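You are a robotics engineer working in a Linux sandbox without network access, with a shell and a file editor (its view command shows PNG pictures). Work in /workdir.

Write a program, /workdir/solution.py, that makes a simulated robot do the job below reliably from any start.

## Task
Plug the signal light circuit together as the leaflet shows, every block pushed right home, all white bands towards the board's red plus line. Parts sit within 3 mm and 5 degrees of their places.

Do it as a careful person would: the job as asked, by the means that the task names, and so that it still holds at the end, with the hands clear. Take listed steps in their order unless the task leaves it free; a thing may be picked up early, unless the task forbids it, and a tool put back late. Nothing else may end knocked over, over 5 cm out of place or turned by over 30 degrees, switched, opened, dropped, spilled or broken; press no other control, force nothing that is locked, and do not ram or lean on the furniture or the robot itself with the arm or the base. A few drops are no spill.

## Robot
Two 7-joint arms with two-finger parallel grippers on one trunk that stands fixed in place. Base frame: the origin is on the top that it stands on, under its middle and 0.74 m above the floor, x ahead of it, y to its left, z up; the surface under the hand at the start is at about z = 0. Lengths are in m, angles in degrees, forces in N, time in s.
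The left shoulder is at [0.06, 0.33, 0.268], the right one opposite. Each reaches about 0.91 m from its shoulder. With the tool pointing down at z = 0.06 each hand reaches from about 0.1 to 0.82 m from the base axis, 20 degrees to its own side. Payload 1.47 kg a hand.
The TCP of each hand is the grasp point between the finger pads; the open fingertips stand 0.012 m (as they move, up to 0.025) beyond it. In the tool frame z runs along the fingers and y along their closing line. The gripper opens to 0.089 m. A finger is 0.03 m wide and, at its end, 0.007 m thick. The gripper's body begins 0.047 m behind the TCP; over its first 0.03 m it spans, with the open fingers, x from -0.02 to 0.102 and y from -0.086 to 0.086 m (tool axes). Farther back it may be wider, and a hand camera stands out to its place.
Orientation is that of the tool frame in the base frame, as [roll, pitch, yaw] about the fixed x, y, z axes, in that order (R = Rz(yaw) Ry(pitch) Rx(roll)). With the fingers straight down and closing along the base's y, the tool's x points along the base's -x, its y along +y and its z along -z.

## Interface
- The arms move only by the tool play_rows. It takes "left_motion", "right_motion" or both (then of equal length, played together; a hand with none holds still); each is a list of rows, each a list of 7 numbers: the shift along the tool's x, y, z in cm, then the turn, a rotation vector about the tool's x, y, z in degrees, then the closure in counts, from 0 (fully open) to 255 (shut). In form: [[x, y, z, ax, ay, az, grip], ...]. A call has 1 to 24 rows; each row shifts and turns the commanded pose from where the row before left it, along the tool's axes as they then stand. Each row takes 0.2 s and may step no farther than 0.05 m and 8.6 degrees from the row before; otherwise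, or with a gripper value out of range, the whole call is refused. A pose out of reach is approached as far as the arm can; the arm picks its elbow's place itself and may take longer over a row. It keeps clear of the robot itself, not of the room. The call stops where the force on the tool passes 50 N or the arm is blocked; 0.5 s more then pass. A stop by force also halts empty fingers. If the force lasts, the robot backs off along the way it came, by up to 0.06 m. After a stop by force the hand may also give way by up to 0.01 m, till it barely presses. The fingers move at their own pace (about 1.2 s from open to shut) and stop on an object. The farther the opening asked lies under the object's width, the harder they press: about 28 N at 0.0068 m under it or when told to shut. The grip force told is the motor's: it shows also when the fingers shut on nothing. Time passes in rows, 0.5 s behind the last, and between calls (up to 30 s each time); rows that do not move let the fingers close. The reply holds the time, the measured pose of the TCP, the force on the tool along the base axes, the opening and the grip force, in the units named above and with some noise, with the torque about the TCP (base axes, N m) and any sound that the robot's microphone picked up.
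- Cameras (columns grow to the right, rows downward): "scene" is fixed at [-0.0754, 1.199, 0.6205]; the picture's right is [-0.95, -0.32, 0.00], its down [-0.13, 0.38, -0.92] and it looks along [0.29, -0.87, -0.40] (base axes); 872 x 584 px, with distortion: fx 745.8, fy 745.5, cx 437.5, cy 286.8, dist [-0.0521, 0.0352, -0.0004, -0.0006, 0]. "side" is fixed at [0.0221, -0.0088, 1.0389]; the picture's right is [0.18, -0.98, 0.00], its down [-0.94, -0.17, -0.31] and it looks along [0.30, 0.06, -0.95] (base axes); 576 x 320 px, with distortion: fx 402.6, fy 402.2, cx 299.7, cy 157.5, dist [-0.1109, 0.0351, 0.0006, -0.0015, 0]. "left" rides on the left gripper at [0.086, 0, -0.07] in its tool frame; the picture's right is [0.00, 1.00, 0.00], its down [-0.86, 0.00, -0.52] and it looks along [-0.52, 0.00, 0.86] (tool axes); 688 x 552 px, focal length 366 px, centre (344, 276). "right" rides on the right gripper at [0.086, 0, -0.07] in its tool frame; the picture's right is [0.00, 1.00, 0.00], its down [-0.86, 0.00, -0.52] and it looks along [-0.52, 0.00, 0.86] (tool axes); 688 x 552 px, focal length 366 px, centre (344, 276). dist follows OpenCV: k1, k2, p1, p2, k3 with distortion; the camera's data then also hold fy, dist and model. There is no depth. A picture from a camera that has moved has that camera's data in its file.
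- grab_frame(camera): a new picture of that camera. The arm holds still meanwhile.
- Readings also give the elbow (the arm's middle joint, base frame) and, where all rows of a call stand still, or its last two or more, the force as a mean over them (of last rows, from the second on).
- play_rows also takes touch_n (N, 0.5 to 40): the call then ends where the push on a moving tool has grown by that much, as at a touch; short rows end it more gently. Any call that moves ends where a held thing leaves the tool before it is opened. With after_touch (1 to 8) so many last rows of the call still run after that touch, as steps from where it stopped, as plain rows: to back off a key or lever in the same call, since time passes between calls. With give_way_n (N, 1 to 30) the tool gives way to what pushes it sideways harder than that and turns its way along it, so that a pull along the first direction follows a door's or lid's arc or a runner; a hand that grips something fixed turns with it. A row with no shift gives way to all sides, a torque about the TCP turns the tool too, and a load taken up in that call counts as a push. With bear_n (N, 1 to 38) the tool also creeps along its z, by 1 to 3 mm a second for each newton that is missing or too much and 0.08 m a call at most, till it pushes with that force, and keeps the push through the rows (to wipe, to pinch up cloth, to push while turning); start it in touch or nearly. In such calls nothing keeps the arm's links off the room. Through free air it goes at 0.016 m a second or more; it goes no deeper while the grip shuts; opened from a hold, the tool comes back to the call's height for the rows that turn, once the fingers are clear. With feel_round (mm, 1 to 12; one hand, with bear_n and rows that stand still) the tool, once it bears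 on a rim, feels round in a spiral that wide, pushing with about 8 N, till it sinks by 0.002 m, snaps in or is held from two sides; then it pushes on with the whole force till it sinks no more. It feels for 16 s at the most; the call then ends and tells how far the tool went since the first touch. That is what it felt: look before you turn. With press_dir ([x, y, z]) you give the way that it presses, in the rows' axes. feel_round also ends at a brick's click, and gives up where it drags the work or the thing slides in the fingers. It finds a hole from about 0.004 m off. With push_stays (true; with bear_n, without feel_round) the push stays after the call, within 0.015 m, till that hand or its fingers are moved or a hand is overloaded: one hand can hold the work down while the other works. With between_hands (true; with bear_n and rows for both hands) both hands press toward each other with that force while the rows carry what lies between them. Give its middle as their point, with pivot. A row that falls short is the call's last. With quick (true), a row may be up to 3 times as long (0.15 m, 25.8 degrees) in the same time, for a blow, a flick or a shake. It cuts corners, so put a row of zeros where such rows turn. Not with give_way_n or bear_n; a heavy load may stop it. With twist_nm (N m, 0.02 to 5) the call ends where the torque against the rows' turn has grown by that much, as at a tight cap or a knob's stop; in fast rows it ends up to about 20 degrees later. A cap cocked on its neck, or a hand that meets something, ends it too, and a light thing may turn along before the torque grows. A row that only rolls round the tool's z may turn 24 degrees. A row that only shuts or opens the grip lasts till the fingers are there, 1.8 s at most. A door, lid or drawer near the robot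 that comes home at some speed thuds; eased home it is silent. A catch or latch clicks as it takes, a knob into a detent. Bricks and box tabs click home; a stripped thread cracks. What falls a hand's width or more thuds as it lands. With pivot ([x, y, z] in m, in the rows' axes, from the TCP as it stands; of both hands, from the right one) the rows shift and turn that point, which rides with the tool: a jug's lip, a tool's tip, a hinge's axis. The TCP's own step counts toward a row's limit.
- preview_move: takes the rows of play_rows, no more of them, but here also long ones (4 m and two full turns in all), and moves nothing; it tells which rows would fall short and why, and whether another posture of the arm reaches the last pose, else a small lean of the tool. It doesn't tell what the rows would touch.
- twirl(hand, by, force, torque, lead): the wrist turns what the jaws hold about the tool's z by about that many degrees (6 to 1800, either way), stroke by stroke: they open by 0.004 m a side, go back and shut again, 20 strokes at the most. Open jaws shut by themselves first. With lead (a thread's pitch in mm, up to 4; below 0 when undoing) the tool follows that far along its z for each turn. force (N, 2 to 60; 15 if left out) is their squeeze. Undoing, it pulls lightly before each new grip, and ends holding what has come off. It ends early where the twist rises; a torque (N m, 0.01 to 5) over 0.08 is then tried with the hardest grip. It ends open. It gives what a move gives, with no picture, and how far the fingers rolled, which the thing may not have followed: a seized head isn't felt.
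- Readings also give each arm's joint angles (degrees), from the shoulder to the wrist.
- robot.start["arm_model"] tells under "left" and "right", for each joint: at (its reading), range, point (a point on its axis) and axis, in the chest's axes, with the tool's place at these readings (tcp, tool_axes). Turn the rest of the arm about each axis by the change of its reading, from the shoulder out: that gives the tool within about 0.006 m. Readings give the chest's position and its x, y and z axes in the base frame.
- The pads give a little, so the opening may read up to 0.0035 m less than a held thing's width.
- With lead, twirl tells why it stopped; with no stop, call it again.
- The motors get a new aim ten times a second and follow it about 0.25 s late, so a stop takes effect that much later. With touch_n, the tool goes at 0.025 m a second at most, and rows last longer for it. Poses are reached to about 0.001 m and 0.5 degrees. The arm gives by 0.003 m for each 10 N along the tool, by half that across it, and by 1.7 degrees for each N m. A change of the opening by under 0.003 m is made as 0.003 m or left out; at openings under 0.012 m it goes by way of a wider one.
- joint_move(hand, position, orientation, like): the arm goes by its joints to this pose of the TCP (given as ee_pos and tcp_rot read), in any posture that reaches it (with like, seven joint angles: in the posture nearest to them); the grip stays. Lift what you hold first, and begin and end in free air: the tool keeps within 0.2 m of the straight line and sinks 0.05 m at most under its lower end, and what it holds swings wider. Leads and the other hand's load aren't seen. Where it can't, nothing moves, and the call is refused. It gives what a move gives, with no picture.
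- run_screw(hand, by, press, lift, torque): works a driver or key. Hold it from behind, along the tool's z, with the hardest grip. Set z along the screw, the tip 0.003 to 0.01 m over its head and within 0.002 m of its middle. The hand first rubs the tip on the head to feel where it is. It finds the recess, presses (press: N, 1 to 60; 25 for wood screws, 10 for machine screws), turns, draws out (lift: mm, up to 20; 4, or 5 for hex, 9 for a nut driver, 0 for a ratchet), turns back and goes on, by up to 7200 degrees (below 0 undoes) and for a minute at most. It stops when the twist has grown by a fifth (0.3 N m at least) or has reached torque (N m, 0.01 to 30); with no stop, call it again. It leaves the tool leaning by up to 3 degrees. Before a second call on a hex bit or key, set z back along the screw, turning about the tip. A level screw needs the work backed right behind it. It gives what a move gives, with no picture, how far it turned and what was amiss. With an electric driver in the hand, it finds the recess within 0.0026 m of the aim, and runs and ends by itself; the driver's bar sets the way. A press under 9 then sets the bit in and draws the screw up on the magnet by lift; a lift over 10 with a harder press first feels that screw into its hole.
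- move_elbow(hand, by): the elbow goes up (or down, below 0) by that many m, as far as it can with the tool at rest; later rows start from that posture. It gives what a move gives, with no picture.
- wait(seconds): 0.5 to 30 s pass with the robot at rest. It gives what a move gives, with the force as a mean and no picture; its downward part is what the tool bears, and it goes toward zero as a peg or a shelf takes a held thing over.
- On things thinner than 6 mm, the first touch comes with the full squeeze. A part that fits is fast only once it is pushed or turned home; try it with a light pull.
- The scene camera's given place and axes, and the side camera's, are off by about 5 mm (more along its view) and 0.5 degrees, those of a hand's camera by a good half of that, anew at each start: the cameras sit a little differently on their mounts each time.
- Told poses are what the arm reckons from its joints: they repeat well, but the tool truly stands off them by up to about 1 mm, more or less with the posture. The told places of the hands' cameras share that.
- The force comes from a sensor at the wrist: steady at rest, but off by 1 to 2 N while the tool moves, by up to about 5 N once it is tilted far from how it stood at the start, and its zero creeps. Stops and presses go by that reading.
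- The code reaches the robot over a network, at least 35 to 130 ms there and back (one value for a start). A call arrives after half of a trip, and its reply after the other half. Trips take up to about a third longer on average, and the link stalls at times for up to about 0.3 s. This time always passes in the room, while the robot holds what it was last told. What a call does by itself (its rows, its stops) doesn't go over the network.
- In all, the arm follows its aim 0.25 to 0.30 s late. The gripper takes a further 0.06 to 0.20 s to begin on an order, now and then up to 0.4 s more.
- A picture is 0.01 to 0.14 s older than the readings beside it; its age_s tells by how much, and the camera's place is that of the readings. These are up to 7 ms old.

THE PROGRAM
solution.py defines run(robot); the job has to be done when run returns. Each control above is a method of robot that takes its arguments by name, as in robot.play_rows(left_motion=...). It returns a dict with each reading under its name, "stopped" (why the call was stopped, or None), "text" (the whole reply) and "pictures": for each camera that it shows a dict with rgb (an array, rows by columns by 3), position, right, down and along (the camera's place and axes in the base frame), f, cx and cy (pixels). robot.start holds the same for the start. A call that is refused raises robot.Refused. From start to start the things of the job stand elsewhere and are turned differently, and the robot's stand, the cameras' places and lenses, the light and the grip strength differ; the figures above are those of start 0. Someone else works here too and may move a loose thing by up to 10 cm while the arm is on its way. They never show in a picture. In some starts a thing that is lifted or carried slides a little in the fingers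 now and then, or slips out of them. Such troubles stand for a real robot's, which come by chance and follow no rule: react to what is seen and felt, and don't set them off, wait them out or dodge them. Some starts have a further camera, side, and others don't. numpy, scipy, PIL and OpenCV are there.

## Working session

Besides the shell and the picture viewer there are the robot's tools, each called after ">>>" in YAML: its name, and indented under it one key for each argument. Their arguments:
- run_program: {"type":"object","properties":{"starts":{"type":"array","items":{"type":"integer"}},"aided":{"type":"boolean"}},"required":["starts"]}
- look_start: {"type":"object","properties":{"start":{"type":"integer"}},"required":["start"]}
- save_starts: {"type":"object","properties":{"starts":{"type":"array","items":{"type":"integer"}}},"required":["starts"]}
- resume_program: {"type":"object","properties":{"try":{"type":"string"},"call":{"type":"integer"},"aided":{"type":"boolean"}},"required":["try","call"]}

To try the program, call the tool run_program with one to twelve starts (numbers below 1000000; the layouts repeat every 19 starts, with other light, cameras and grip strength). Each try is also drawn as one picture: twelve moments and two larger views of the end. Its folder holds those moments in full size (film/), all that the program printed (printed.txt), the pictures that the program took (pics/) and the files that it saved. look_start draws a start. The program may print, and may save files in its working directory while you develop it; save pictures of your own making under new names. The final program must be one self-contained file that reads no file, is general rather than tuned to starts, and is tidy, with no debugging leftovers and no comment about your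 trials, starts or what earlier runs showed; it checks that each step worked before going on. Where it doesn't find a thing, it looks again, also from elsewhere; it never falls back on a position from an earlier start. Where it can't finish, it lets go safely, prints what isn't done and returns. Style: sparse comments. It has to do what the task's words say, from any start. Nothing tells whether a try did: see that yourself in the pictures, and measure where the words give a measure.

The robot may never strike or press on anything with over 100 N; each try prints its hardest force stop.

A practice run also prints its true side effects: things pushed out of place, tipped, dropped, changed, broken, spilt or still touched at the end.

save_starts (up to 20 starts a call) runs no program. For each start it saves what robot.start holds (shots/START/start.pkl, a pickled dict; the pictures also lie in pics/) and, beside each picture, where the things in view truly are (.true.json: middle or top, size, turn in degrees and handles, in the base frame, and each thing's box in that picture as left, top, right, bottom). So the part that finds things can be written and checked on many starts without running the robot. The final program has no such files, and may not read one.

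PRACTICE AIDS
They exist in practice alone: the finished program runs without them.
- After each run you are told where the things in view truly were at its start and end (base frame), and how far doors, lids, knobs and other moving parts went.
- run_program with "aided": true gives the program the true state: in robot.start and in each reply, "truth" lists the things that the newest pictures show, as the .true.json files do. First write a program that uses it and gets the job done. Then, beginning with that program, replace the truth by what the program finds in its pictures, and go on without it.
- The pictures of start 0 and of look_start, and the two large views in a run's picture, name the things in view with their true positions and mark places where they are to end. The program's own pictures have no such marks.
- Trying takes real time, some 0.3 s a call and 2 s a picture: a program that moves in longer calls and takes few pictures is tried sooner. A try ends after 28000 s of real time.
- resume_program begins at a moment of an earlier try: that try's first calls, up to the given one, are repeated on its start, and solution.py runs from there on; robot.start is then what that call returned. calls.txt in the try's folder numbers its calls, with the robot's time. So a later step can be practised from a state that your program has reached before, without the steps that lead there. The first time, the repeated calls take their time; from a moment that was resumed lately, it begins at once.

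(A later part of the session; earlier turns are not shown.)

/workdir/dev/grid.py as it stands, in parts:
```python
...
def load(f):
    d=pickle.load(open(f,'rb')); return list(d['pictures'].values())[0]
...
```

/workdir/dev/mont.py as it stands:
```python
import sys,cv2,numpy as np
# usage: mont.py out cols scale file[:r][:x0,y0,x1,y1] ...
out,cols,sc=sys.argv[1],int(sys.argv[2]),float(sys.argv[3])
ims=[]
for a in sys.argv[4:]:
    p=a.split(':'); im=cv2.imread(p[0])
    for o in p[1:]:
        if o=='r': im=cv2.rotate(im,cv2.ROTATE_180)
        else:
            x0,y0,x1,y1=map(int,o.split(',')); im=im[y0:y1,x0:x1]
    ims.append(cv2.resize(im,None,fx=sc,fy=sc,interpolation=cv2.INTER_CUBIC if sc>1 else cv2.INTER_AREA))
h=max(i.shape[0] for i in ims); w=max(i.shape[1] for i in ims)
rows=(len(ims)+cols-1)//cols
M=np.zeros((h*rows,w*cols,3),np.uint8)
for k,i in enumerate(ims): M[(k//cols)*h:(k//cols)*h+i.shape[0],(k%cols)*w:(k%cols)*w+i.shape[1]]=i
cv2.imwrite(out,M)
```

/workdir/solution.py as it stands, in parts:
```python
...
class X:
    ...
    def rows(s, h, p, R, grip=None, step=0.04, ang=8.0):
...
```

```bash
cd /workdir; sed -e 's/ q \[[^]]*\]//' $(ls -d runs/* | tail -1)/printed.txt | grep -v "err mm" | cut -c1-300
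```

```text
right grip 255 t=6.3 0.0209 28.2 [-0.2, 0.0, -0.2] 
t=12.3 [0.4173, 0.1422, 0.0734] [-179.7, 0.0, 176.0] [0.2, 0.1, -0.3] [-0.03, 0.03, 0.01] 0.0209 []
t=13.6 [0.4175, 0.1421, 0.0715] [-179.8, 0.0, 176.0] [0.3, 0.4, 0.0] [0.01, -0.01, 0.0] 0.0209 []
t=14.8 [0.418, 0.1425, 0.0705] [-179.8, 0.1, 176.0] [1.8, 0.6, 2.1] [0.06, -0.11, -0.01] 0.0209 []
t=16.0 [0.4183, 0.1427, 0.0691] [-179.9, 0.3, 176.0] [2.6, 0.6, 3.1] [0.09, -0.12, 0.02] 0.0209 []
t=17.2 [0.4186, 0.1426, 0.068] [-179.8, 0.2, 176.1] [1.7, -0.1, 4.7] [-0.01, -0.09, 0.03] 0.0209 []
t=18.4 [0.4186, 0.1429, 0.0672] [-179.8, 0.2, 176.1] [1.3, -1.0, 6.3] [-0.02, -0.03, 0.03] 0.0209 []
t=19.6 [0.4187, 0.1427, 0.064] [-179.8, 0.2, 176.1] [1.9, 0.5, 4.4] [-0.01, -0.11, 0.05] 0.0209 []
t=20.9 [0.4187, 0.1428, 0.0635] [-179.8, 0.2, 176.1] [1.2, -0.8, 7.0] [-0.04, -0.05, 0.06] 0.0209 []
t=22.1 [0.4185, 0.1429, 0.0627] [-179.7, 0.2, 176.1] [0.4, -1.8, 9.1] [-0.11, 0.0, 0.06] 0.0209 []
t=23.3 [0.4186, 0.143, 0.0621] [-179.7, 0.2, 176.1] [-0.4, -3.2, 11.7] [-0.15, 0.05, 0.05] 0.0209 []
t=24.5 [0.4186, 0.143, 0.0616] [-179.6, 0.2, 176.1] [-1.3, -4.3, 13.8] [-0.18, 0.07, 0.05] 0.0209 []
t=25.8 [0.4187, 0.1428, 0.0573] [-179.8, 0.0, 176.1] [-0.5, -3.2, 10.9] [-0.02, 0.11, 0.05] 0.0209 ['heard: snap']
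t=27.0 [0.4187, 0.1428, 0.0573] [-179.8, 0.0, 176.1] [-1.8, -4.8, 14.5] [-0.06, 0.17, 0.04] 0.0209 []
t=28.2 [0.4188, 0.1429, 0.0573] [-179.8, -0.1, 176.2] [-3.0, -6.5, 18.0] [-0.13, 0.23, 0.02] 0.0209 []
t=29.4 [0.4188, 0.1429, 0.0573] [-179.8, -0.2, 176.2] [-3.8, -7.5, 19.9] [-0.14, 0.25, 0.02] 0.0209 []
t=30.6 [0.4188, 0.1429, 0.0573] [-179.8, -0.2, 176.2] [-5.0, -9.3, 23.5] [-0.18, 0.3, 0.02] 0.0209 []
   truth [0.419, 0.143, 0.039] -94.0 0
right grip 140 t=32.8 0.04 0.1 [0.1, -0.2, 0.0] 
t=32.8 [0.4188, 0.1427, 0.0572] [-179.8, -0.1, 176.2] [0.1, -0.2, 0.0] [0.02, 0.02, 0.0] 0.04 []
   truth [0.419, 0.143, 0.039] -94.0 0
   truth [0.365, 0.12, 0.014] -94.0 0
right grip 255 t=40.9 0.0212 28.4 [0.3, -0.2, -0.1] 
t=48.0 [0.3072, 0.029, 0.0702] [-179.6, -0.2, 176.0] [-0.3, -0.5, 0.1] [-0.08, 0.03, -0.01] 0.0209 ["stopped in row 10 (right hand): the force on the tool changed by as much as was asked; the commanded pose now lies on the row's line, as far along as the tool got"]
   truth [0.307, 0.029, 0.049] -94.0 1
right grip 140 t=49.3 0.04 0.0 [0.2, 0.1, 0.0] 
t=49.3 [0.3072, 0.029, 0.0702] [-179.7, -0.2, 176.0] [0.2, 0.1, 0.0] [-0.03, 0.03, 0.0] 0.04 []
   truth [0.307, 0.031, 0.047] -94.0 7
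   truth [0.365, 0.12, 0.014] -94.0 0
right grip 255 t=55.1 0.0176 28.1 [0.1, -0.4, 0.1] 
t=61.9 [0.3189, 0.222, 0.1072] [179.7, -0.1, 176.2] [0.3, 0.2, 0.1] [0.0, 0.02, -0.01] 0.0176 ["stopped in row 4 (right hand): the force on the tool changed by as much as was asked; the commanded pose now lies on the row's line, as far along as the tool got"]
t=64.9 [0.3195, 0.2254, 0.1067] [179.9, 0.0, 176.2] [-2.9, -8.8, 30.3] [-0.65, 0.34, -0.01] 0.018 []
   truth [0.319, 0.225, 0.067] -94.0 1
right grip 140 t=67.0 0.0396 0.0 [0.1, -0.3, -0.4] 
t=67.0 [0.3194, 0.2256, 0.1067] [179.8, -0.1, 176.2] [0.1, -0.3, -0.4] [0.04, 0.01, 0.0] 0.0396 []
   truth [0.319, 0.226, 0.068] -94.0 1
   truth [0.365, 0.12, 0.014] -94.0 0
```

```bash
cd /workdir
mkdir -p src; cat > src/00_base.py <<'E'
"""Plugs the signal light circuit together.

Blocks that stand in a rack are taken from above. Blocks that lie on their side are
taken by their ends and passed to the other hand, which then holds them upright.
"""
import itertools
import math

import cv2
import numpy as np
from scipy.optimize import least_squares
from scipy.spatial.transform import Rotation

HANDS = ("left", "right")
OTHER = {"left": "right", "right": "left"}
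SIDE = {"left": 1.0, "right": -1.0}
MM = 0.001


# ---------------------------------------------------------------- poses

def unit(v):
    v = np.asarray(v, float)
    return v / np.linalg.norm(v, axis=-1, keepdims=True)


def pose(position=(0, 0, 0), axes=None):
    T = np.eye(4)
    T[:3, 3] = position
    if axes is not None:
        T[:3, :3] = axes
    return T


def shift(x=0.0, y=0.0, z=0.0):
    return pose((x, y, z))


def turn(axis, degrees):
    return pose(axes=Rotation.from_euler(axis, degrees, degrees=True).as_matrix())


def flat_pose(x, y, z, yaw):
    return shift(x, y, z) @ turn("z", yaw)


def twist(v):
    """Poses from rows of a shift (m) and a rotation vector (rad)."""
    v = np.asarray(v, float)
    T = np.zeros(v.shape[:-1] + (4, 4))
    T[..., :3, :3] = Rotation.from_rotvec(v[..., 3:]).as_matrix()
    T[..., :3, 3] = v[..., :3]
    T[..., 3, 3] = 1
    return T


def inverse(T):
    return np.linalg.inv(T)


def apply(T, points):
    return points @ np.swapaxes(T[..., :3, :3], -1, -2) + T[..., None, :3, 3]


def rotvec(R):
    return Rotation.from_matrix(R).as_rotvec()


def gap(A, B):
    """Distance (m) and angle (degrees) between two poses."""
    angle = np.linalg.norm(rotvec(A[:3, :3].T @ B[:3, :3]))
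    return np.linalg.norm(A[:3, 3] - B[:3, 3]), math.degrees(angle)


def grid(*axes):
    return np.stack(np.meshgrid(*axes, indexing="ij"), -1).reshape(-1, len(axes))


class Box:
    def __init__(self, frame, low, high):
        low, high = np.asarray(low, float), np.asarray(high, float)
        self.frame = frame @ pose((low + high) / 2)
        self.half = (high - low) / 2

    def distance(self, points):
        d = np.abs((points - self.frame[:3, 3]) @ self.frame[:3, :3]) - self.half
        return np.linalg.norm(np.maximum(d, 0), axis=-1) + np.minimum(d.max(-1), 0)

    def corners(self):
        return apply(self.frame, grid(*[(-h, h) for h in self.half]))

    def skin(self, step):
        points = grid(*[np.linspace(-h, h, max(2, int(2 * h / step) + 2)) for h in self.half])
        return apply(self.frame, points[(np.abs(points) > self.half - 1e-9).any(1)])


TOOL_DOWN = pose(axes=np.diag([-1.0, 1.0, -1.0]))
E
cat > /tmp/ov.py <<'E'
import sys,pickle; sys.path.insert(0,'dev')
exec(open('src/00_base.py').read())
def spheres(m,chest):
    P=np.array(m['point'])+chest; A=unit(m['axis'])
    S,U,E,W,F=P[1],P[2],P[3],P[4],P[6]
    up=unit(U-S); fore=A[4]*np.sign(A[4]@(W-E)); K=W-fore*((W-E)@fore); tz=unit(np.array(m['tcp'])+chest-F)
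    out=[]
    for nm,c,ax in (('a2',S,A[1]),('a4',E,A[3]),('a6',W,A[5])):
        out.append((c,0.045,(255,255,0)))
        out.append((c+0.07*ax,0.045,(0,0,255)))
    for c in (U,K,S+0.15*up,K+0.17*fore,F-0.097*tz): out.append((c,0.045,(0,255,0)))
    return out
ims=[]
for s in (0,3,4,8,13,16):
    d=pickle.load(open(f'shots/{s}/start.pkl','rb')); p=d['pictures']['scene']; im=p['rgb'][...,::-1].copy()
    for h in HANDS:
        for c,r,col in spheres(d['arm_model'][h],np.array(d['chest position'])):
            v=c-p['position']; z=v@p['along']; u=(int(p['cx']+p['f']*(v@p['right'])/z),int(p['cy']+p['f']*(v@p['down'])/z))
            cv2.circle(im,u,int(p['f']*r/z),col,1)
    ims.append(cv2.resize(im,(654,438),interpolation=cv2.INTER_AREA))
cv2.imwrite('/tmp/m.png',np.vstack([np.hstack(ims[:3]),np.hstack(ims[3:])]))
ims=[]
for s in (0,3,4,8):
    d=pickle.load(open(f'shots/{s}/start.pkl','rb')); p=d['pictures']['side']; im=cv2.resize(p['rgb'][...,::-1].copy(),None,fx=1.5,fy=1.5)
    for h in HANDS:
        for c,r,col in spheres(d['arm_model'][h],np.array(d['chest position'])):
            v=c-p['position']; z=v@p['along']; x,y=(v@p['right'])/z,(v@p['down'])/z; r2=x*x+y*y; k=1+p['dist'][0]*r2+p['dist'][1]*r2*r2
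            cv2.circle(im,(int(1.5*(p['cx']+p['f']*x*k)),int(1.5*(p['cy']+p['f']*y*k))),int(1.5*p['f']*r/z*k),col,1)
    ims.append(im)
cv2.imwrite('/tmp/m2.png',np.vstack([np.hstack(ims[:2]),np.hstack(ims[2:])]))
E
python3 /tmp/ov.py
```

```text
(no output)
```

View /tmp/m.png

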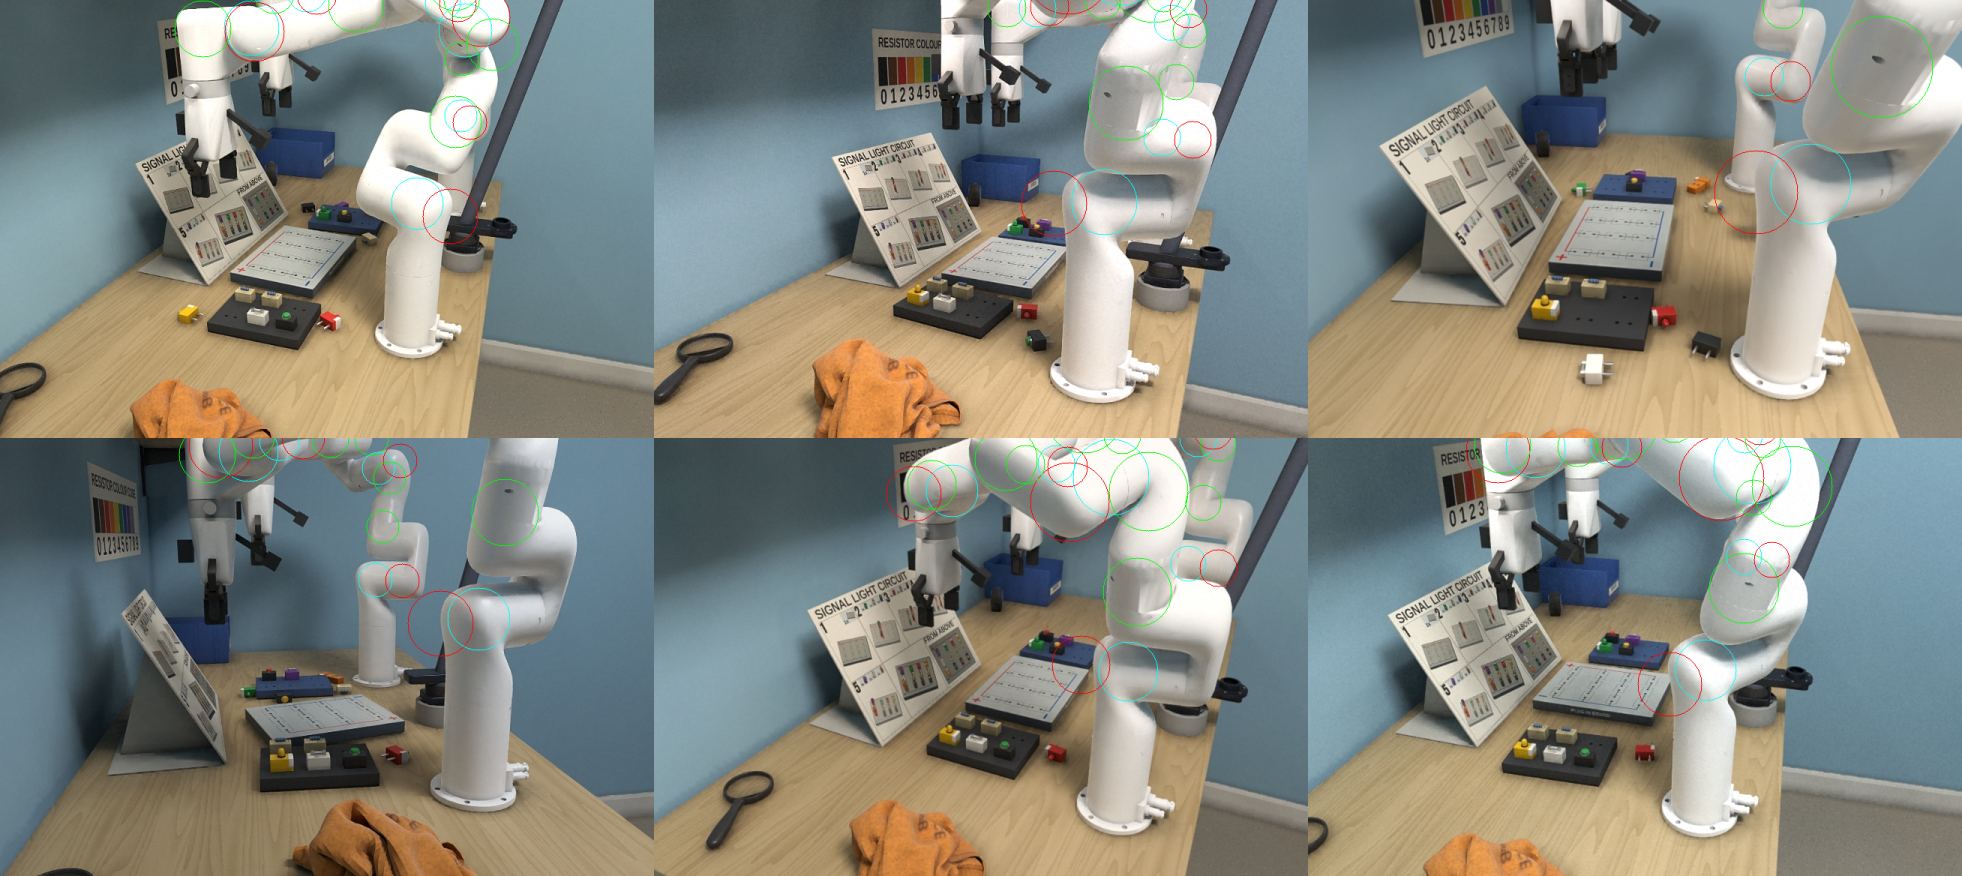

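View /tmp/m2.png

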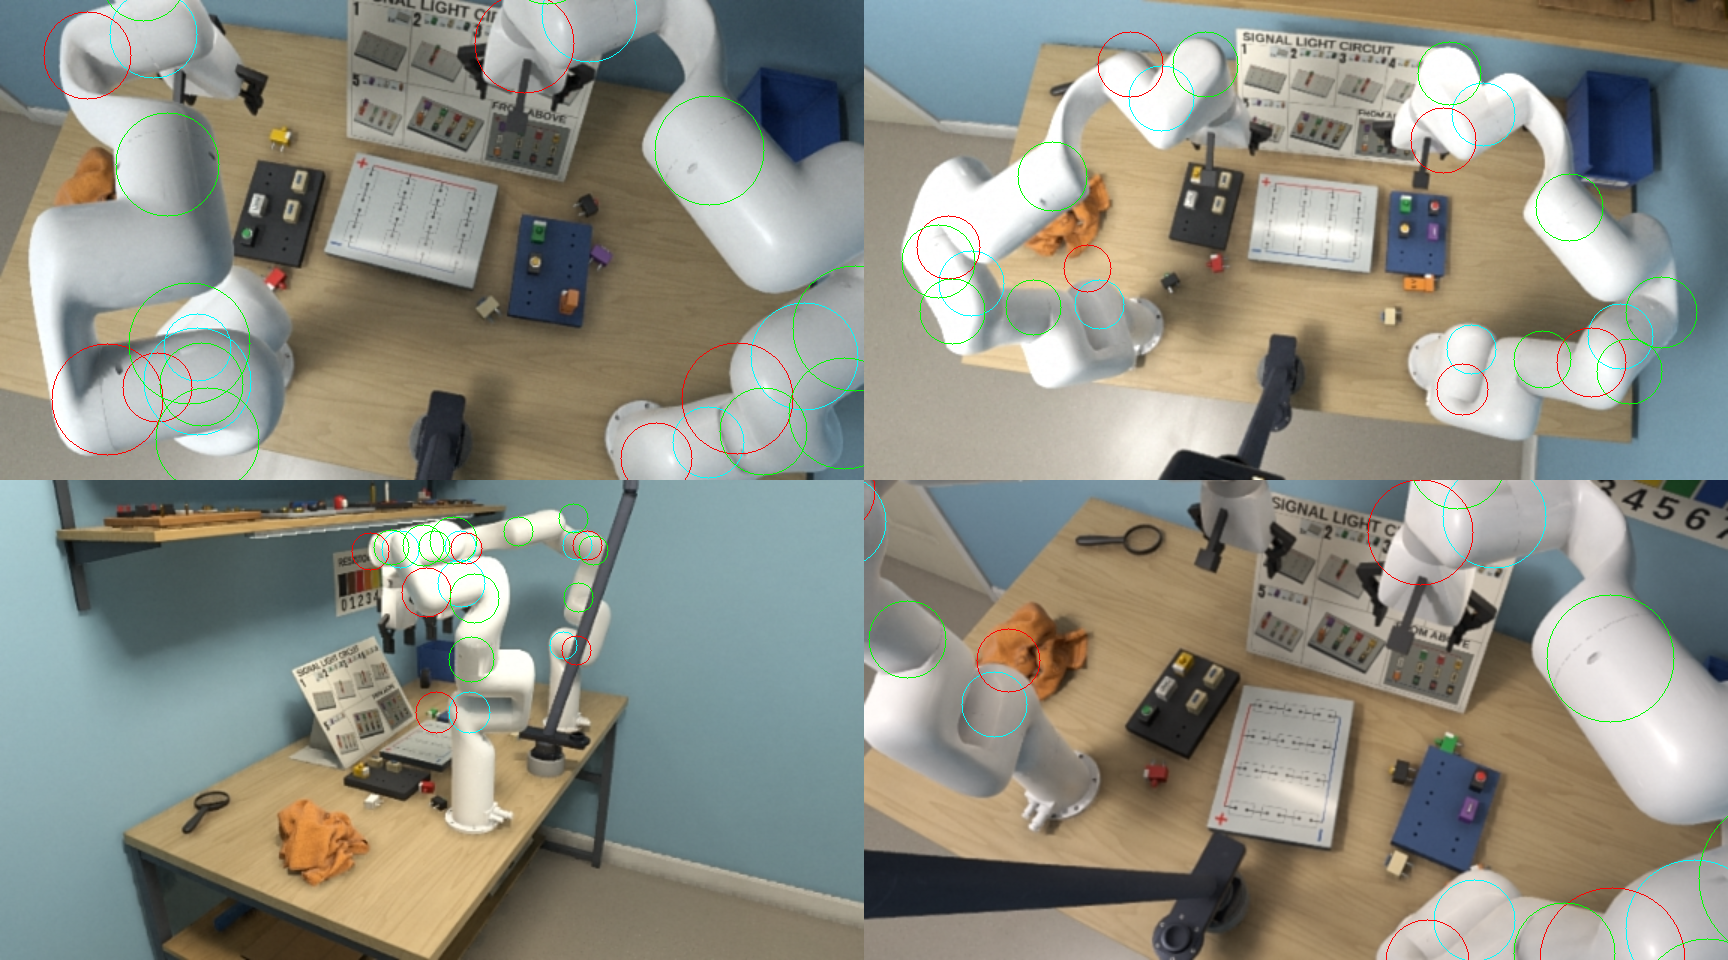

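```bash
cd /workdir; cat > src/10_arm.py <<'E'


# ---------------------------------------------------------------- the arms

FULL_WIDTH = 0.0887
CAMERA_MOUNT = pose((0.086, 0, -0.07), Rotation.from_matrix(
    [[0, -0.8557, -0.5175], [1, 0, 0], [0, -0.5175, 0.8557]]).as_matrix())

# Walls and shelf, each as near as the robot may stand to them.
ROOM = [Box(pose(), (-1, -1, -0.1), (1, 1, 0)),
        Box(pose(), (0.63, -1, 0), (1, 1, 1)),
        Box(pose(), (-1, -1, 0), (1, -0.57, 1)),
        Box(pose(), (0.34, -1, 0.605), (1, 1, 1))]
STAND = [Box(pose(), (-0.05, -0.05, 0), (0.05, 0.05, 0.05)),
         Box(pose(), (-0.12, -0.035, 0.05), (0.088, 0.035, 0.112)),
         Box(shift(z=0.1) @ turn("y", -15), (-0.02, -0.02, 0), (0.02, 0.02, 0.8))]


class Trouble(Exception):
    """A step did not work and has to be planned afresh."""


def tip_depth(width):
    """How far the fingertips stand beyond the TCP; the fingers swing on 55 mm links."""
    return math.sqrt(0.055 ** 2 - (width / 2 - 0.009) ** 2) - 0.030


def gripper_boxes(width):
    w, tip = width / 2, tip_depth(width)
    boxes = []
    for half_turn in (0, 180):
        F = turn("z", half_turn)
        boxes += [Box(F, (-0.0155, w, tip - 0.041), (0.0155, w + 0.007, tip)),
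                  Box(F, (-0.009, w, tip - 0.045), (0.009, w + 0.0115, tip - 0.007)),
                  Box(F, (-0.016, w + 0.003, tip - 0.075), (0.016, w + 0.021, tip - 0.035)),
                  Box(F, (-0.008, w, tip - 0.075), (0.008, w + 0.033, tip - 0.045)),
                  Box(F, (-0.008, w, tip - 0.100), (0.008, 0.057 + 0.7 * w, tip - 0.060))]
    return boxes + [Box(pose(), (-0.029, -0.055, -0.09), (0.029, 0.055, -0.045)),
                    Box(pose(), (-0.037, -0.052, -0.16), (0.037, 0.052, -0.09)),
                    Box(pose(), (-0.059, -0.017, -0.12), (-0.03, 0.017, -0.08)),
                    Box(pose(), (0.03, -0.006, -0.125), (0.09, 0.006, -0.085)),
                    Box(pose(), (0.08, -0.013, -0.098), (0.113, 0.013, -0.064))]


def gripper_balls(width):
    w, tip = width / 2, tip_depth(width)
    balls = [(0.097, 0, -0.081, 0.020), (0.062, 0, -0.105, 0.016), (-0.043, 0, -0.1, 0.027),
             (0, 0, -0.165, 0.050)]
    for s in (-1, 1):
        balls += [(s * 0.008, t * (w + 0.005), tip - z, 0.010) for t in (-1, 1) for z in (0.008, 0.026)]
        balls += [(0, s * (w + 0.012), tip - 0.045, 0.017), (0, s * (0.043 + 0.7 * w), tip - 0.075, 0.017),
                  (0, s * 0.027, -0.072, 0.033), (0, s * 0.018, -0.122, 0.040)]
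    return np.array(balls)


class Arm:
    """Kinematics, bulk and present state of one arm."""

    def __init__(self, name, start):
        model, chest = start["arm_model"][name], np.array(start["chest position"])
        self.name = name
        self.zero = np.radians(model["at"])
        self.limits = np.radians(model["range"])
        self.points, self.axes = np.array(model["point"]) + chest, unit(model["axis"])
        self.home = pose(np.array(model["tcp"]) + chest,
                         Rotation.from_matrix(np.array(model["tool_axes"]).T).as_matrix())
        self.skew = np.cross(np.eye(3), self.axes[:, None])
        self.links, self.balls = self.bulk()
        self.mount = CAMERA_MOUNT
        self.grip = 0
        self.load = None
        self.read(start)
        self.aim = self.pose

    def read(self, reply):
        def get(key):
            return np.array(reply[f"{self.name}_{key}"], float)
        self.pose = pose(get("ee_pos"), Rotation.from_euler("xyz", get("tcp_rot"), degrees=True).as_matrix())
        self.q = np.radians(get("joint angles"))
        self.force = get("contact_force")
        self.width = float(get("gripper_width"))

    def bulk(self):
        """Balls that cover the links, placed as the arm stands at the start."""
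        shoulder, elbow, wrist, flange = self.points[[1, 3, 4, 6]]
        a2, a4, a6 = self.axes[[1, 3, 5]] * SIDE[self.name] * np.array([[-1], [1], [1]])
        up, along = unit(self.points[2] - shoulder), self.home[:3, 2]
        fore = self.axes[4] * np.sign(self.axes[4] @ (wrist - elbow))
        knee, knuckle = wrist - fore * ((wrist - elbow) @ fore), flange - 0.097 * along
        rows = [(0, shoulder - (0, 0, h), 0.048) for h in (0.23, 0.19, 0.15, 0.11, 0.07)]
        rows += [(1, shoulder, 0.050), (1, shoulder + 0.05 * a2, 0.046)]
        rows += [(2, shoulder + a * a2 + b * up, 0.047)
                 for a, b in ((0.095, 0), (0.095, 0.06), (0.09, 0.12), (0.04, 0.125), (0, 0.135), (0, 0.19))]
        rows += [(3, (elbow + shoulder + 0.19 * up) / 2, 0.046), (3, elbow, 0.050)]
        rows += [(4, elbow + 0.07 * a4, 0.048)]
        rows += [(4, knee + a * a4 + b * fore, 0.047) for a, b in ((0.07, 0.03), (0.04, 0.08), (0, 0.12), (0, 0.17))]
        rows += [(5, wrist + a * a6 - b * fore, 0.041) for a, b in ((0.025, 0.115), (0.05, 0.06), (0.05, 0), (0, 0))]
        rows += [(6, (wrist + knuckle) / 2, 0.043), (6, knuckle, 0.043), (6, knuckle + 0.045 * along, 0.042)]
        return np.array([r[0] for r in rows]), np.array([[*r[1], r[2]] for r in rows])

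    def frames(self, Q):
        angle = (Q - self.zero)[..., None, None]
        joint = np.tile(np.eye(4), Q.shape + (1, 1))
        joint[..., :3, :3] += np.sin(angle) * self.skew + (1 - np.cos(angle)) * (self.skew @ self.skew)
        joint[..., :3, 3] = self.points - np.einsum("njab,jb->nja", joint[..., :3, :3], self.points)
        frames = np.tile(np.eye(4), (len(Q), 8, 1, 1))
        for j in range(7):
            frames[:, j + 1] = frames[:, j] @ joint[:, j]
        return frames

    def tool(self, Q):
        return self.frames(Q)[:, 7] @ self.home

    def solve(self, goal, seeds, steps=40):
        """Joint angles near the seeds that reach the goal, and which of them do."""
        Q, margin = seeds.copy(), np.radians([8, 8, 8, 3, 8, 8, 7])
        low, high = self.limits[:, 0] + margin, self.limits[:, 1] - margin
        free = np.ones(Q.shape)
        for _ in range(steps):
            F = self.frames(Q)
            T = F[:, 7] @ self.home
            error = np.hstack([goal[..., :3, 3] - T[:, :3, 3],
                               0.3 * rotvec(goal[..., :3, :3] @ T[:, :3, :3].transpose(0, 2, 1))])
            done = np.abs(error).max(1) < 1e-4
            if done.all():
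                break
            axes = np.einsum("njab,jb->nja", F[:, :7, :3, :3], self.axes)
            points = np.einsum("njab,jb->nja", F[:, :7, :3, :3], self.points) + F[:, :7, :3, 3]
            J = np.concatenate([np.cross(axes, T[:, None, :3, 3] - points), 0.3 * axes], 2)
            Jf = J * free[..., None]
            step = (Jf @ np.linalg.solve(J.transpose(0, 2, 1) @ Jf + 2e-4 * np.eye(6), error[..., None]))[..., 0]
            Q += step * np.minimum(1, 0.4 / (np.abs(step).max(1, keepdims=True) + 1e-9))
            free = np.where((Q < low) | (Q > high), 0.02, 1.0)
            Q = np.clip(Q, low, high)
        return Q, done

    def seeds(self, goal):
        wrist = goal[:3, 3] - 0.25 * goal[:3, 2] - self.points[0]
        heading = math.atan2(wrist[1], wrist[0]) * self.axes[0, 2]
        rows = [(heading - swing, 0.0, swing, 2.3, roll, bend, spin)
                for swing in (0, -0.45, 0.45, -0.9, 0.9)
                for roll, bend in ((0, 1.0), (1.2, 0.9), (-1.2, 0.9))
                for spin in (-2.2, 0, 2.2)]
        return np.vstack([rows, self.q])

    def strain(self, Q):
        """How far postures are from an easy one, with the elbow up and every joint well inside its range."""
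        room = np.minimum(Q - self.limits[:, 0], self.limits[:, 1] - Q)
        return (0.5 * Q[:, 2] ** 2 + 0.15 * Q[:, 4] ** 2 + 0.2 * Q[:, 1] ** 2
                + 3 * (np.maximum(0, 0.4 - room) ** 2).sum(1) + 4 * np.maximum(0, 0.45 - Q[:, 5]) ** 2)

    def body(self, Q, width=None, load=None):
        """Centres (per posture) and radii of all balls, and the link that each belongs to."""
        F = self.frames(Q)
        hand = gripper_balls(self.width if width is None else width)
        if load is not None:
            hand = np.vstack([hand, load])
        arm = np.einsum("nmab,mb->nma", F[:, self.links, :3, :3], self.balls[:, :3]) + F[:, self.links, :3, 3]
        return (np.concatenate([arm, apply(F[:, 7] @ self.home, hand[:, :3])], 1),
                np.r_[self.balls[:, 3], hand[:, 3]], np.r_[self.links, np.full(len(hand), 7)])

    def clearance(self, Q, boxes, other=None, width=None, load=None, fingers=True):
        """The least gap of each posture to the boxes, to the other arm's balls and to the arm itself."""
        centres, radii, links = self.body(Q, width, load)
        moving = (links >= 2) & (fingers | (radii > 0.018))
        c, r = centres[:, moving], radii[moving]
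        least = np.min([(box.distance(c) - r).min(1) for box in boxes], 0)
        if other is not None:
            least = np.minimum(least, ball_gap(c, r, other[0], other[1]))
        for outer, inner in ((links >= 5, links <= 2), (links == 7, links == 4)):
            own = ball_gap(centres[:, outer], radii[outer], centres[:, inner], radii[inner])
            least = np.minimum(least, own)
        return least


def ball_gap(a, ra, b, rb):
    square = (a ** 2).sum(-1)[:, :, None] + (b ** 2).sum(-1)[:, None] - 2 * a @ b.transpose(0, 2, 1)
    return (np.sqrt(np.maximum(square, 0)) - ra[:, None] - rb).min((1, 2))
E
cat > src/20_motion.py <<'E'


# ---------------------------------------------------------------- moving

class Mover:
    """Moves the arms clear of the room, of each other and of the boxes that obstacles() gives."""

    def __init__(self, robot, obstacles):
        self.robot, self.obstacles = robot, obstacles
        self.arms = {name: Arm(name, robot.start) for name in HANDS}
        self.random = np.random.default_rng(0)
        self.text = ""

    def other(self, arm):
        return self.arms[OTHER[arm.name]]

    def note(self, reply):
        self.text = reply["text"]
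        for arm in self.arms.values():
            arm.read(reply)
        return reply["stopped"]

    def play(self, arm, rows, **options):
        rows = [[float(v) for v in row] + [int(arm.grip)] for row in rows]
        return self.note(self.robot.play_rows(**{arm.name + "_motion": rows}, **options))

    def set_width(self, arm, width):
        arm.grip = 255 if width <= 0 else int(np.clip(round((0.0893 - width) / 0.000352), 0, 255))
        self.play(arm, [np.zeros(6)])

    def slide(self, arm, goal, step=0.03, **options):
        """Go straight to the goal. Returns whether the tool got there."""
        begin = arm.aim
        distance, angle = gap(begin, goal)
        count = max(1, math.ceil(distance / step), math.ceil(angle / 8))
        move, spin = (goal[:3, 3] - begin[:3, 3]) / count, rotvec(begin[:3, :3].T @ goal[:3, :3]) / count
        rows = [np.r_[100 * move @ begin[:3, :3] @ Rotation.from_rotvec(spin * k).as_matrix(), np.degrees(spin)]
                for k in range(count)]
        stopped = None
        while rows and not stopped:
            stopped, rows = self.play(arm, rows[:24], **options), rows[24:]
        if stopped and "row's line" in stopped and distance > 0:
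            way = unit(move)
            arm.aim = pose(begin[:3, 3] + way * ((arm.pose[:3, 3] - begin[:3, 3]) @ way), goal[:3, :3])
        elif stopped or "short" in self.text:
            arm.aim = arm.pose
        else:
            arm.aim = goal
        return arm.aim is goal

    def must_slide(self, arm, goal, step=0.03, **options):
        if not self.slide(arm, goal, step, **options):
            raise Trouble(f"the {arm.name} hand did not get to its goal")

    def bulk_of(self, arm, q=None):
        return arm.body((arm.q if q is None else q)[None], load=arm.load)

    def boxes(self):
        return ROOM + STAND + self.obstacles()

    def postures(self, arm, goal, boxes, other=None, width=None, load=None, least=0.008):
        """Postures that reach the goal clear of everything, best first, with their costs."""
        Q, done = arm.solve(goal, arm.seeds(goal))
        Q = Q[done]
        if not len(Q):
            return Q, np.zeros(0)
        clear = arm.clearance(Q, boxes, other, width, load)
        cost = arm.strain(Q) + 30 * np.maximum(0, 0.035 - clear) + 0.03 * np.abs(Q - arm.q).max(1)
        order = [i for i in np.argsort(cost) if clear[i] > least]
        return Q[order], cost[order]

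    def route(self, arm, goal):
        """Postures between which straight joint moves are free, or None."""
        boxes, other = self.boxes(), self.bulk_of(self.other(arm))

        def clear(Q):
            return arm.clearance(Q, boxes, other, load=arm.load)

        def free(a, b):
            t = np.linspace(0, 1, int(np.abs(b - a).max() / 0.05) + 3)
            Q = a + t[:, None] * (b - a)
            tips = arm.tool(Q)[:, :3, 3]
            bow = np.linalg.norm(tips - tips[0] - t[:, None] * (tips[-1] - tips[0]), axis=1).max()
            if bow > 0.15 or tips[:, 2].min() < min(tips[0, 2], tips[-1, 2]) - 0.035:
                return False
            gaps = clear(Q)
            run = np.r_[0, np.cumsum(np.linalg.norm(np.diff(tips, axis=0), axis=1))]
            need = np.minimum(0.018, np.minimum(gaps[0] + 0.1 * run, gaps[-1] + 0.1 * (run[-1] - run)) - 0.003)
            return bool((gaps > need).all())

        if free(arm.q, goal):
            return [goal]
        ends = np.array([arm.q, goal])
        raised, done = arm.solve(shift(z=0.07) @ arm.tool(ends), ends)
        easy = np.array([0, -0.6, 0, 2.45, 0, 1.25, 0])
        mix = self.random.random((120, 1))
        vias = ends[0] + mix * (ends[1] - ends[0])
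        vias[:, 1:6] += self.random.random((120, 1)) * (easy - vias)[:, 1:6]
        vias += self.random.normal(size=vias.shape) * np.linspace(0.05, 0.5, 120)[:, None]
        vias = np.vstack([raised[done], np.clip(vias, arm.limits[:, 0] + 0.15, arm.limits[:, 1] - 0.15)])
        vias = vias[clear(vias) > np.minimum(0.03, np.r_[clear(raised)[done] - MM, np.ones(120)])]
        length = np.linalg.norm(vias[:, None] - ends, axis=2).sum(1)
        first, last = [], []
        for via in vias[np.argsort(length)][:60]:
            out, back = free(arm.q, via), free(via, goal)
            if out and back:
                return [via, goal]
            first += [via] * out
            last += [via] * back
        pairs = sorted(itertools.product(first, last), key=lambda p: np.abs(p[0] - p[1]).sum())
        return next(([a, b, goal] for a, b in pairs[:80] if free(a, b)), None)

    def travel(self, arm, goal, q=None):
        """Go by the joints to a pose in free air."""
        options = [] if q is None else [q]
        options += list(self.postures(arm, goal, self.boxes(), self.bulk_of(self.other(arm)), load=arm.load)[0][:4])
        for q in options:
            for _ in range(5):
                way = self.route(arm, q)
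                if way is None or not self.swing(arm, goal if len(way) == 1 else arm.tool(way[0][None])[0], way[0]):
                    break
                if len(way) == 1:
                    return
        raise Trouble(f"no way for the {arm.name} arm")

    def swing(self, arm, goal, q):
        try:
            stopped = self.note(self.robot.joint_move(
                hand=arm.name, position=goal[:3, 3].tolist(), like=np.degrees(q).tolist(),
                orientation=Rotation.from_matrix(goal[:3, :3]).as_euler("xyz", degrees=True).tolist()))
        except self.robot.Refused:
            return False
        arm.aim = arm.pose if stopped else goal
        if stopped:
            raise Trouble(f"the {arm.name} arm was stopped on its way")
        return True
E
cat > /tmp/ov.py <<'E'
import sys,pickle,time
for f in ('00_base','10_arm','20_motion'): exec(open(f'src/{f}.py').read())
ims=[]
for s in (0,3,4,8):
    d=pickle.load(open(f'shots/{s}/start.pkl','rb')); p=d['pictures']['side']; im=cv2.resize(p['rgb'][...,::-1].copy(),None,fx=1.5,fy=1.5)
    for h in HANDS:
        a=Arm(h,d); C,R,L=a.body(a.q[None])
        for c,r in zip(C[0],R):
            v=c-p['position']; z=v@p['along']; x,y=(v@p['right'])/z,(v@p['down'])/z; r2=x*x+y*y; k=1+p['dist'][0]*r2+p['dist'][1]*r2*r2
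            if z>0.1: cv2.circle(im,(int(1.5*(p['cx']+p['f']*x*k)),int(1.5*(p['cy']+p['f']*y*k))),int(1.5*p['f']*r/z*k),(0,0,255),1)
        t=time.time(); g=flat_pose(0.33,0.1,0.15,30)@TOOL_DOWN; Q,ok=a.solve(g,a.seeds(g)); print(ok.sum(),time.time()-t, a.clearance(a.q[None],ROOM[:1]+STAND))
    ims.append(im)
cv2.imwrite('/tmp/m2.png',np.vstack([np.hstack(ims[:2]),np.hstack(ims[2:])]))
d=pickle.load(open(f'shots/0/start.pkl','rb')); p=d['pictures']['side']
for u,v in ((845/1.5,100/1.5),(860/1.5,200/1.5),(740/1.5,190/1.5)):
    xy=cv2.undistortPoints(np.array([[[u,v]]]),np.array([[p['f'],0,p['cx']],[0,p['f'],p['cy']],[0,0,1]]),p['dist'])[0,0]
    r=p['along']+xy[0]*p['right']+xy[1]*p['down']; print(p['position']-r*p['position'][2]/r[2])
d=pickle.load(open(f'shots/3/start.pkl','rb')); p=d['pictures']['side']
for u,v in (((1637-864)/1.5,420/1.5),((1655-864)/1.5,225/1.5)):
    xy=cv2.undistortPoints(np.array([[[u,v]]]),np.array([[p['f'],0,p['cx']],[0,p['f'],p['cy']],[0,0,1]]),p['dist'])[0,0]
    r=p['along']+xy[0]*p['right']+xy[1]*p['down']; print(p['position']-r*p['position'][2]/r[2])
E
python3 /tmp/ov.py
```

```text
Traceback (most recent call last):
  File "/tmp/ov.py", line 7, in <module>
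    a=Arm(h,d); C,R,L=a.body(a.q[None])
                      ~~~~~~^^^^^^^^^^^
  File "<string>", line 159, in body
ValueError: all the input array dimensions except for the concatenation axis must match exactly, but along dimension 0, the array at index 0 has size 27 and the array at index 1 has size 1
```

View /tmp/m2.png

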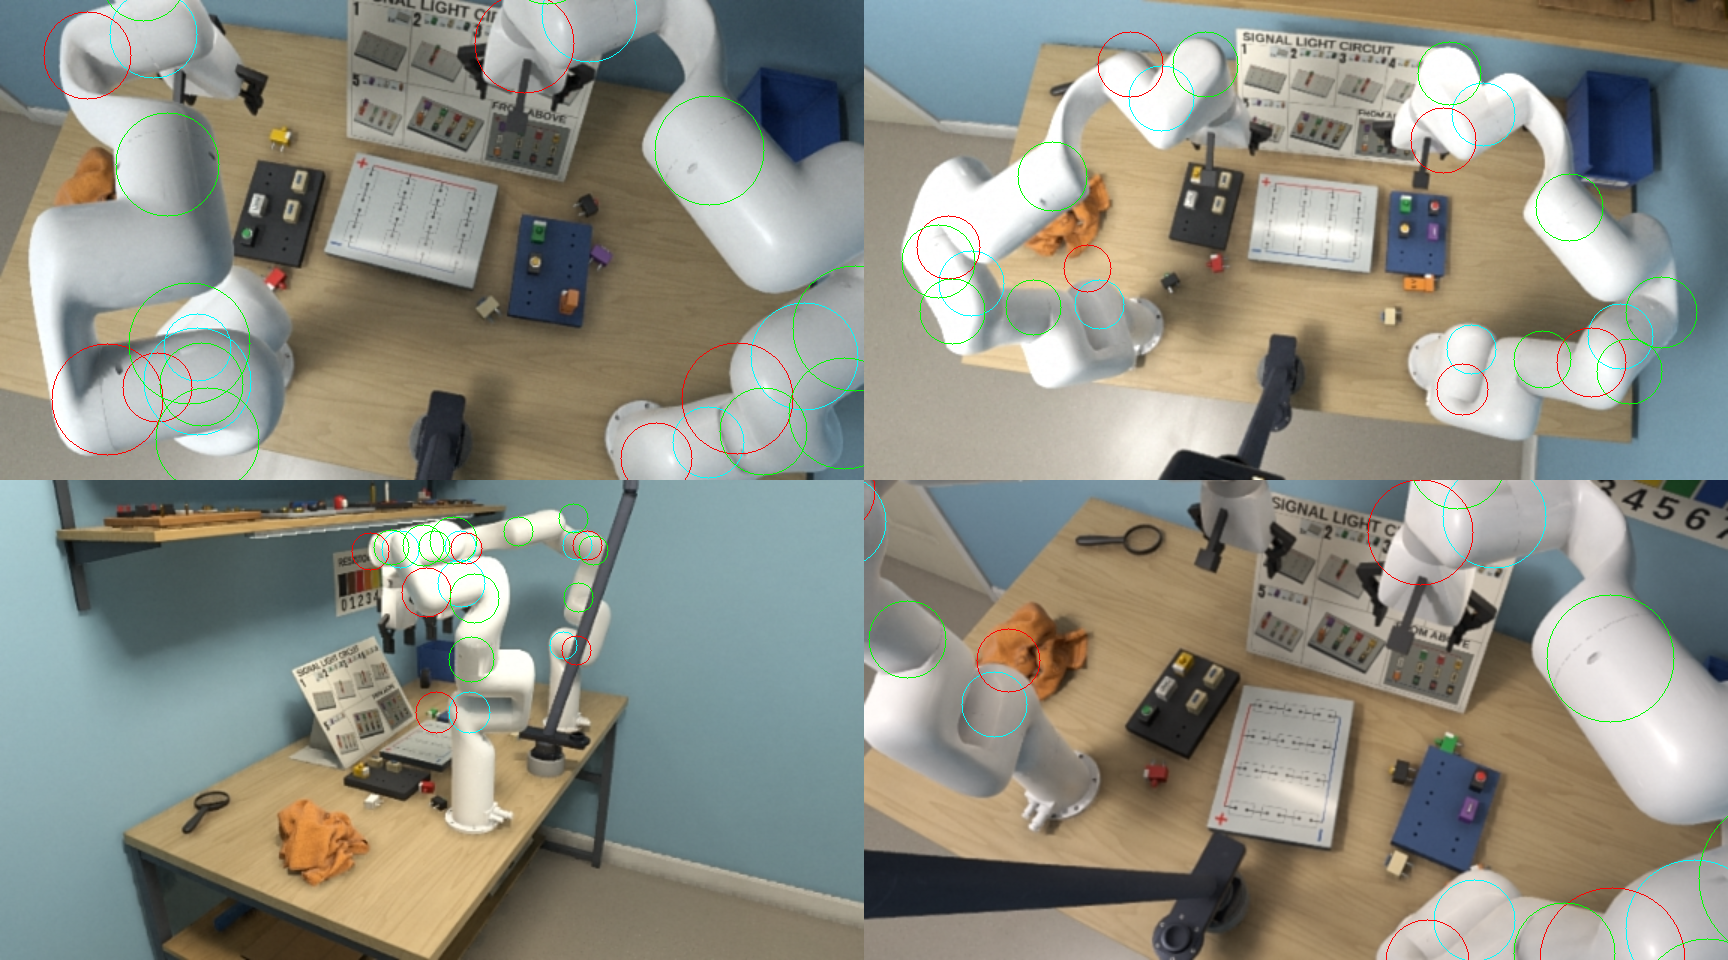

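```bash
cd /workdir; python3 - <<'E'
s=open('src/10_arm.py').read()
s=s.replace('''        arm = np.einsum("nmab,mb->nma", F[:, self.links, :3, :3], self.balls[:, :3]) + F[:, self.links, :3, 3]
''','''        arm = apply(F[:, self.links], self.balls[:, None, :3])[:, :, 0]
''')
open('src/10_arm.py','w').write(s)
E
python3 /tmp/ov.py; python3 dev/mont.py /tmp/m.png 1 0.7 /tmp/m2.png
```

```text
30 0.013607025146484375 [0.15911433]
46 0.006945610046386719 [0.17172246]
31 0.015655994415283203 [0.16996984]
46 0.008993387222290039 [0.17082871]
31 0.016404390335083008 [0.17128027]
46 0.007948160171508789 [0.17507086]
31 0.015318632125854492 [0.18057167]
46 0.007054328918457031 [0.17139469]
[ 0.79124818 -0.69936596  0.        ]
[ 0.56964361 -0.7204229   0.        ]
[ 0.54381869 -0.4768746   0.        ]
[-0.03305336 -0.77564995  0.        ]
[ 0.41475375 -0.81913568  0.        ]
```

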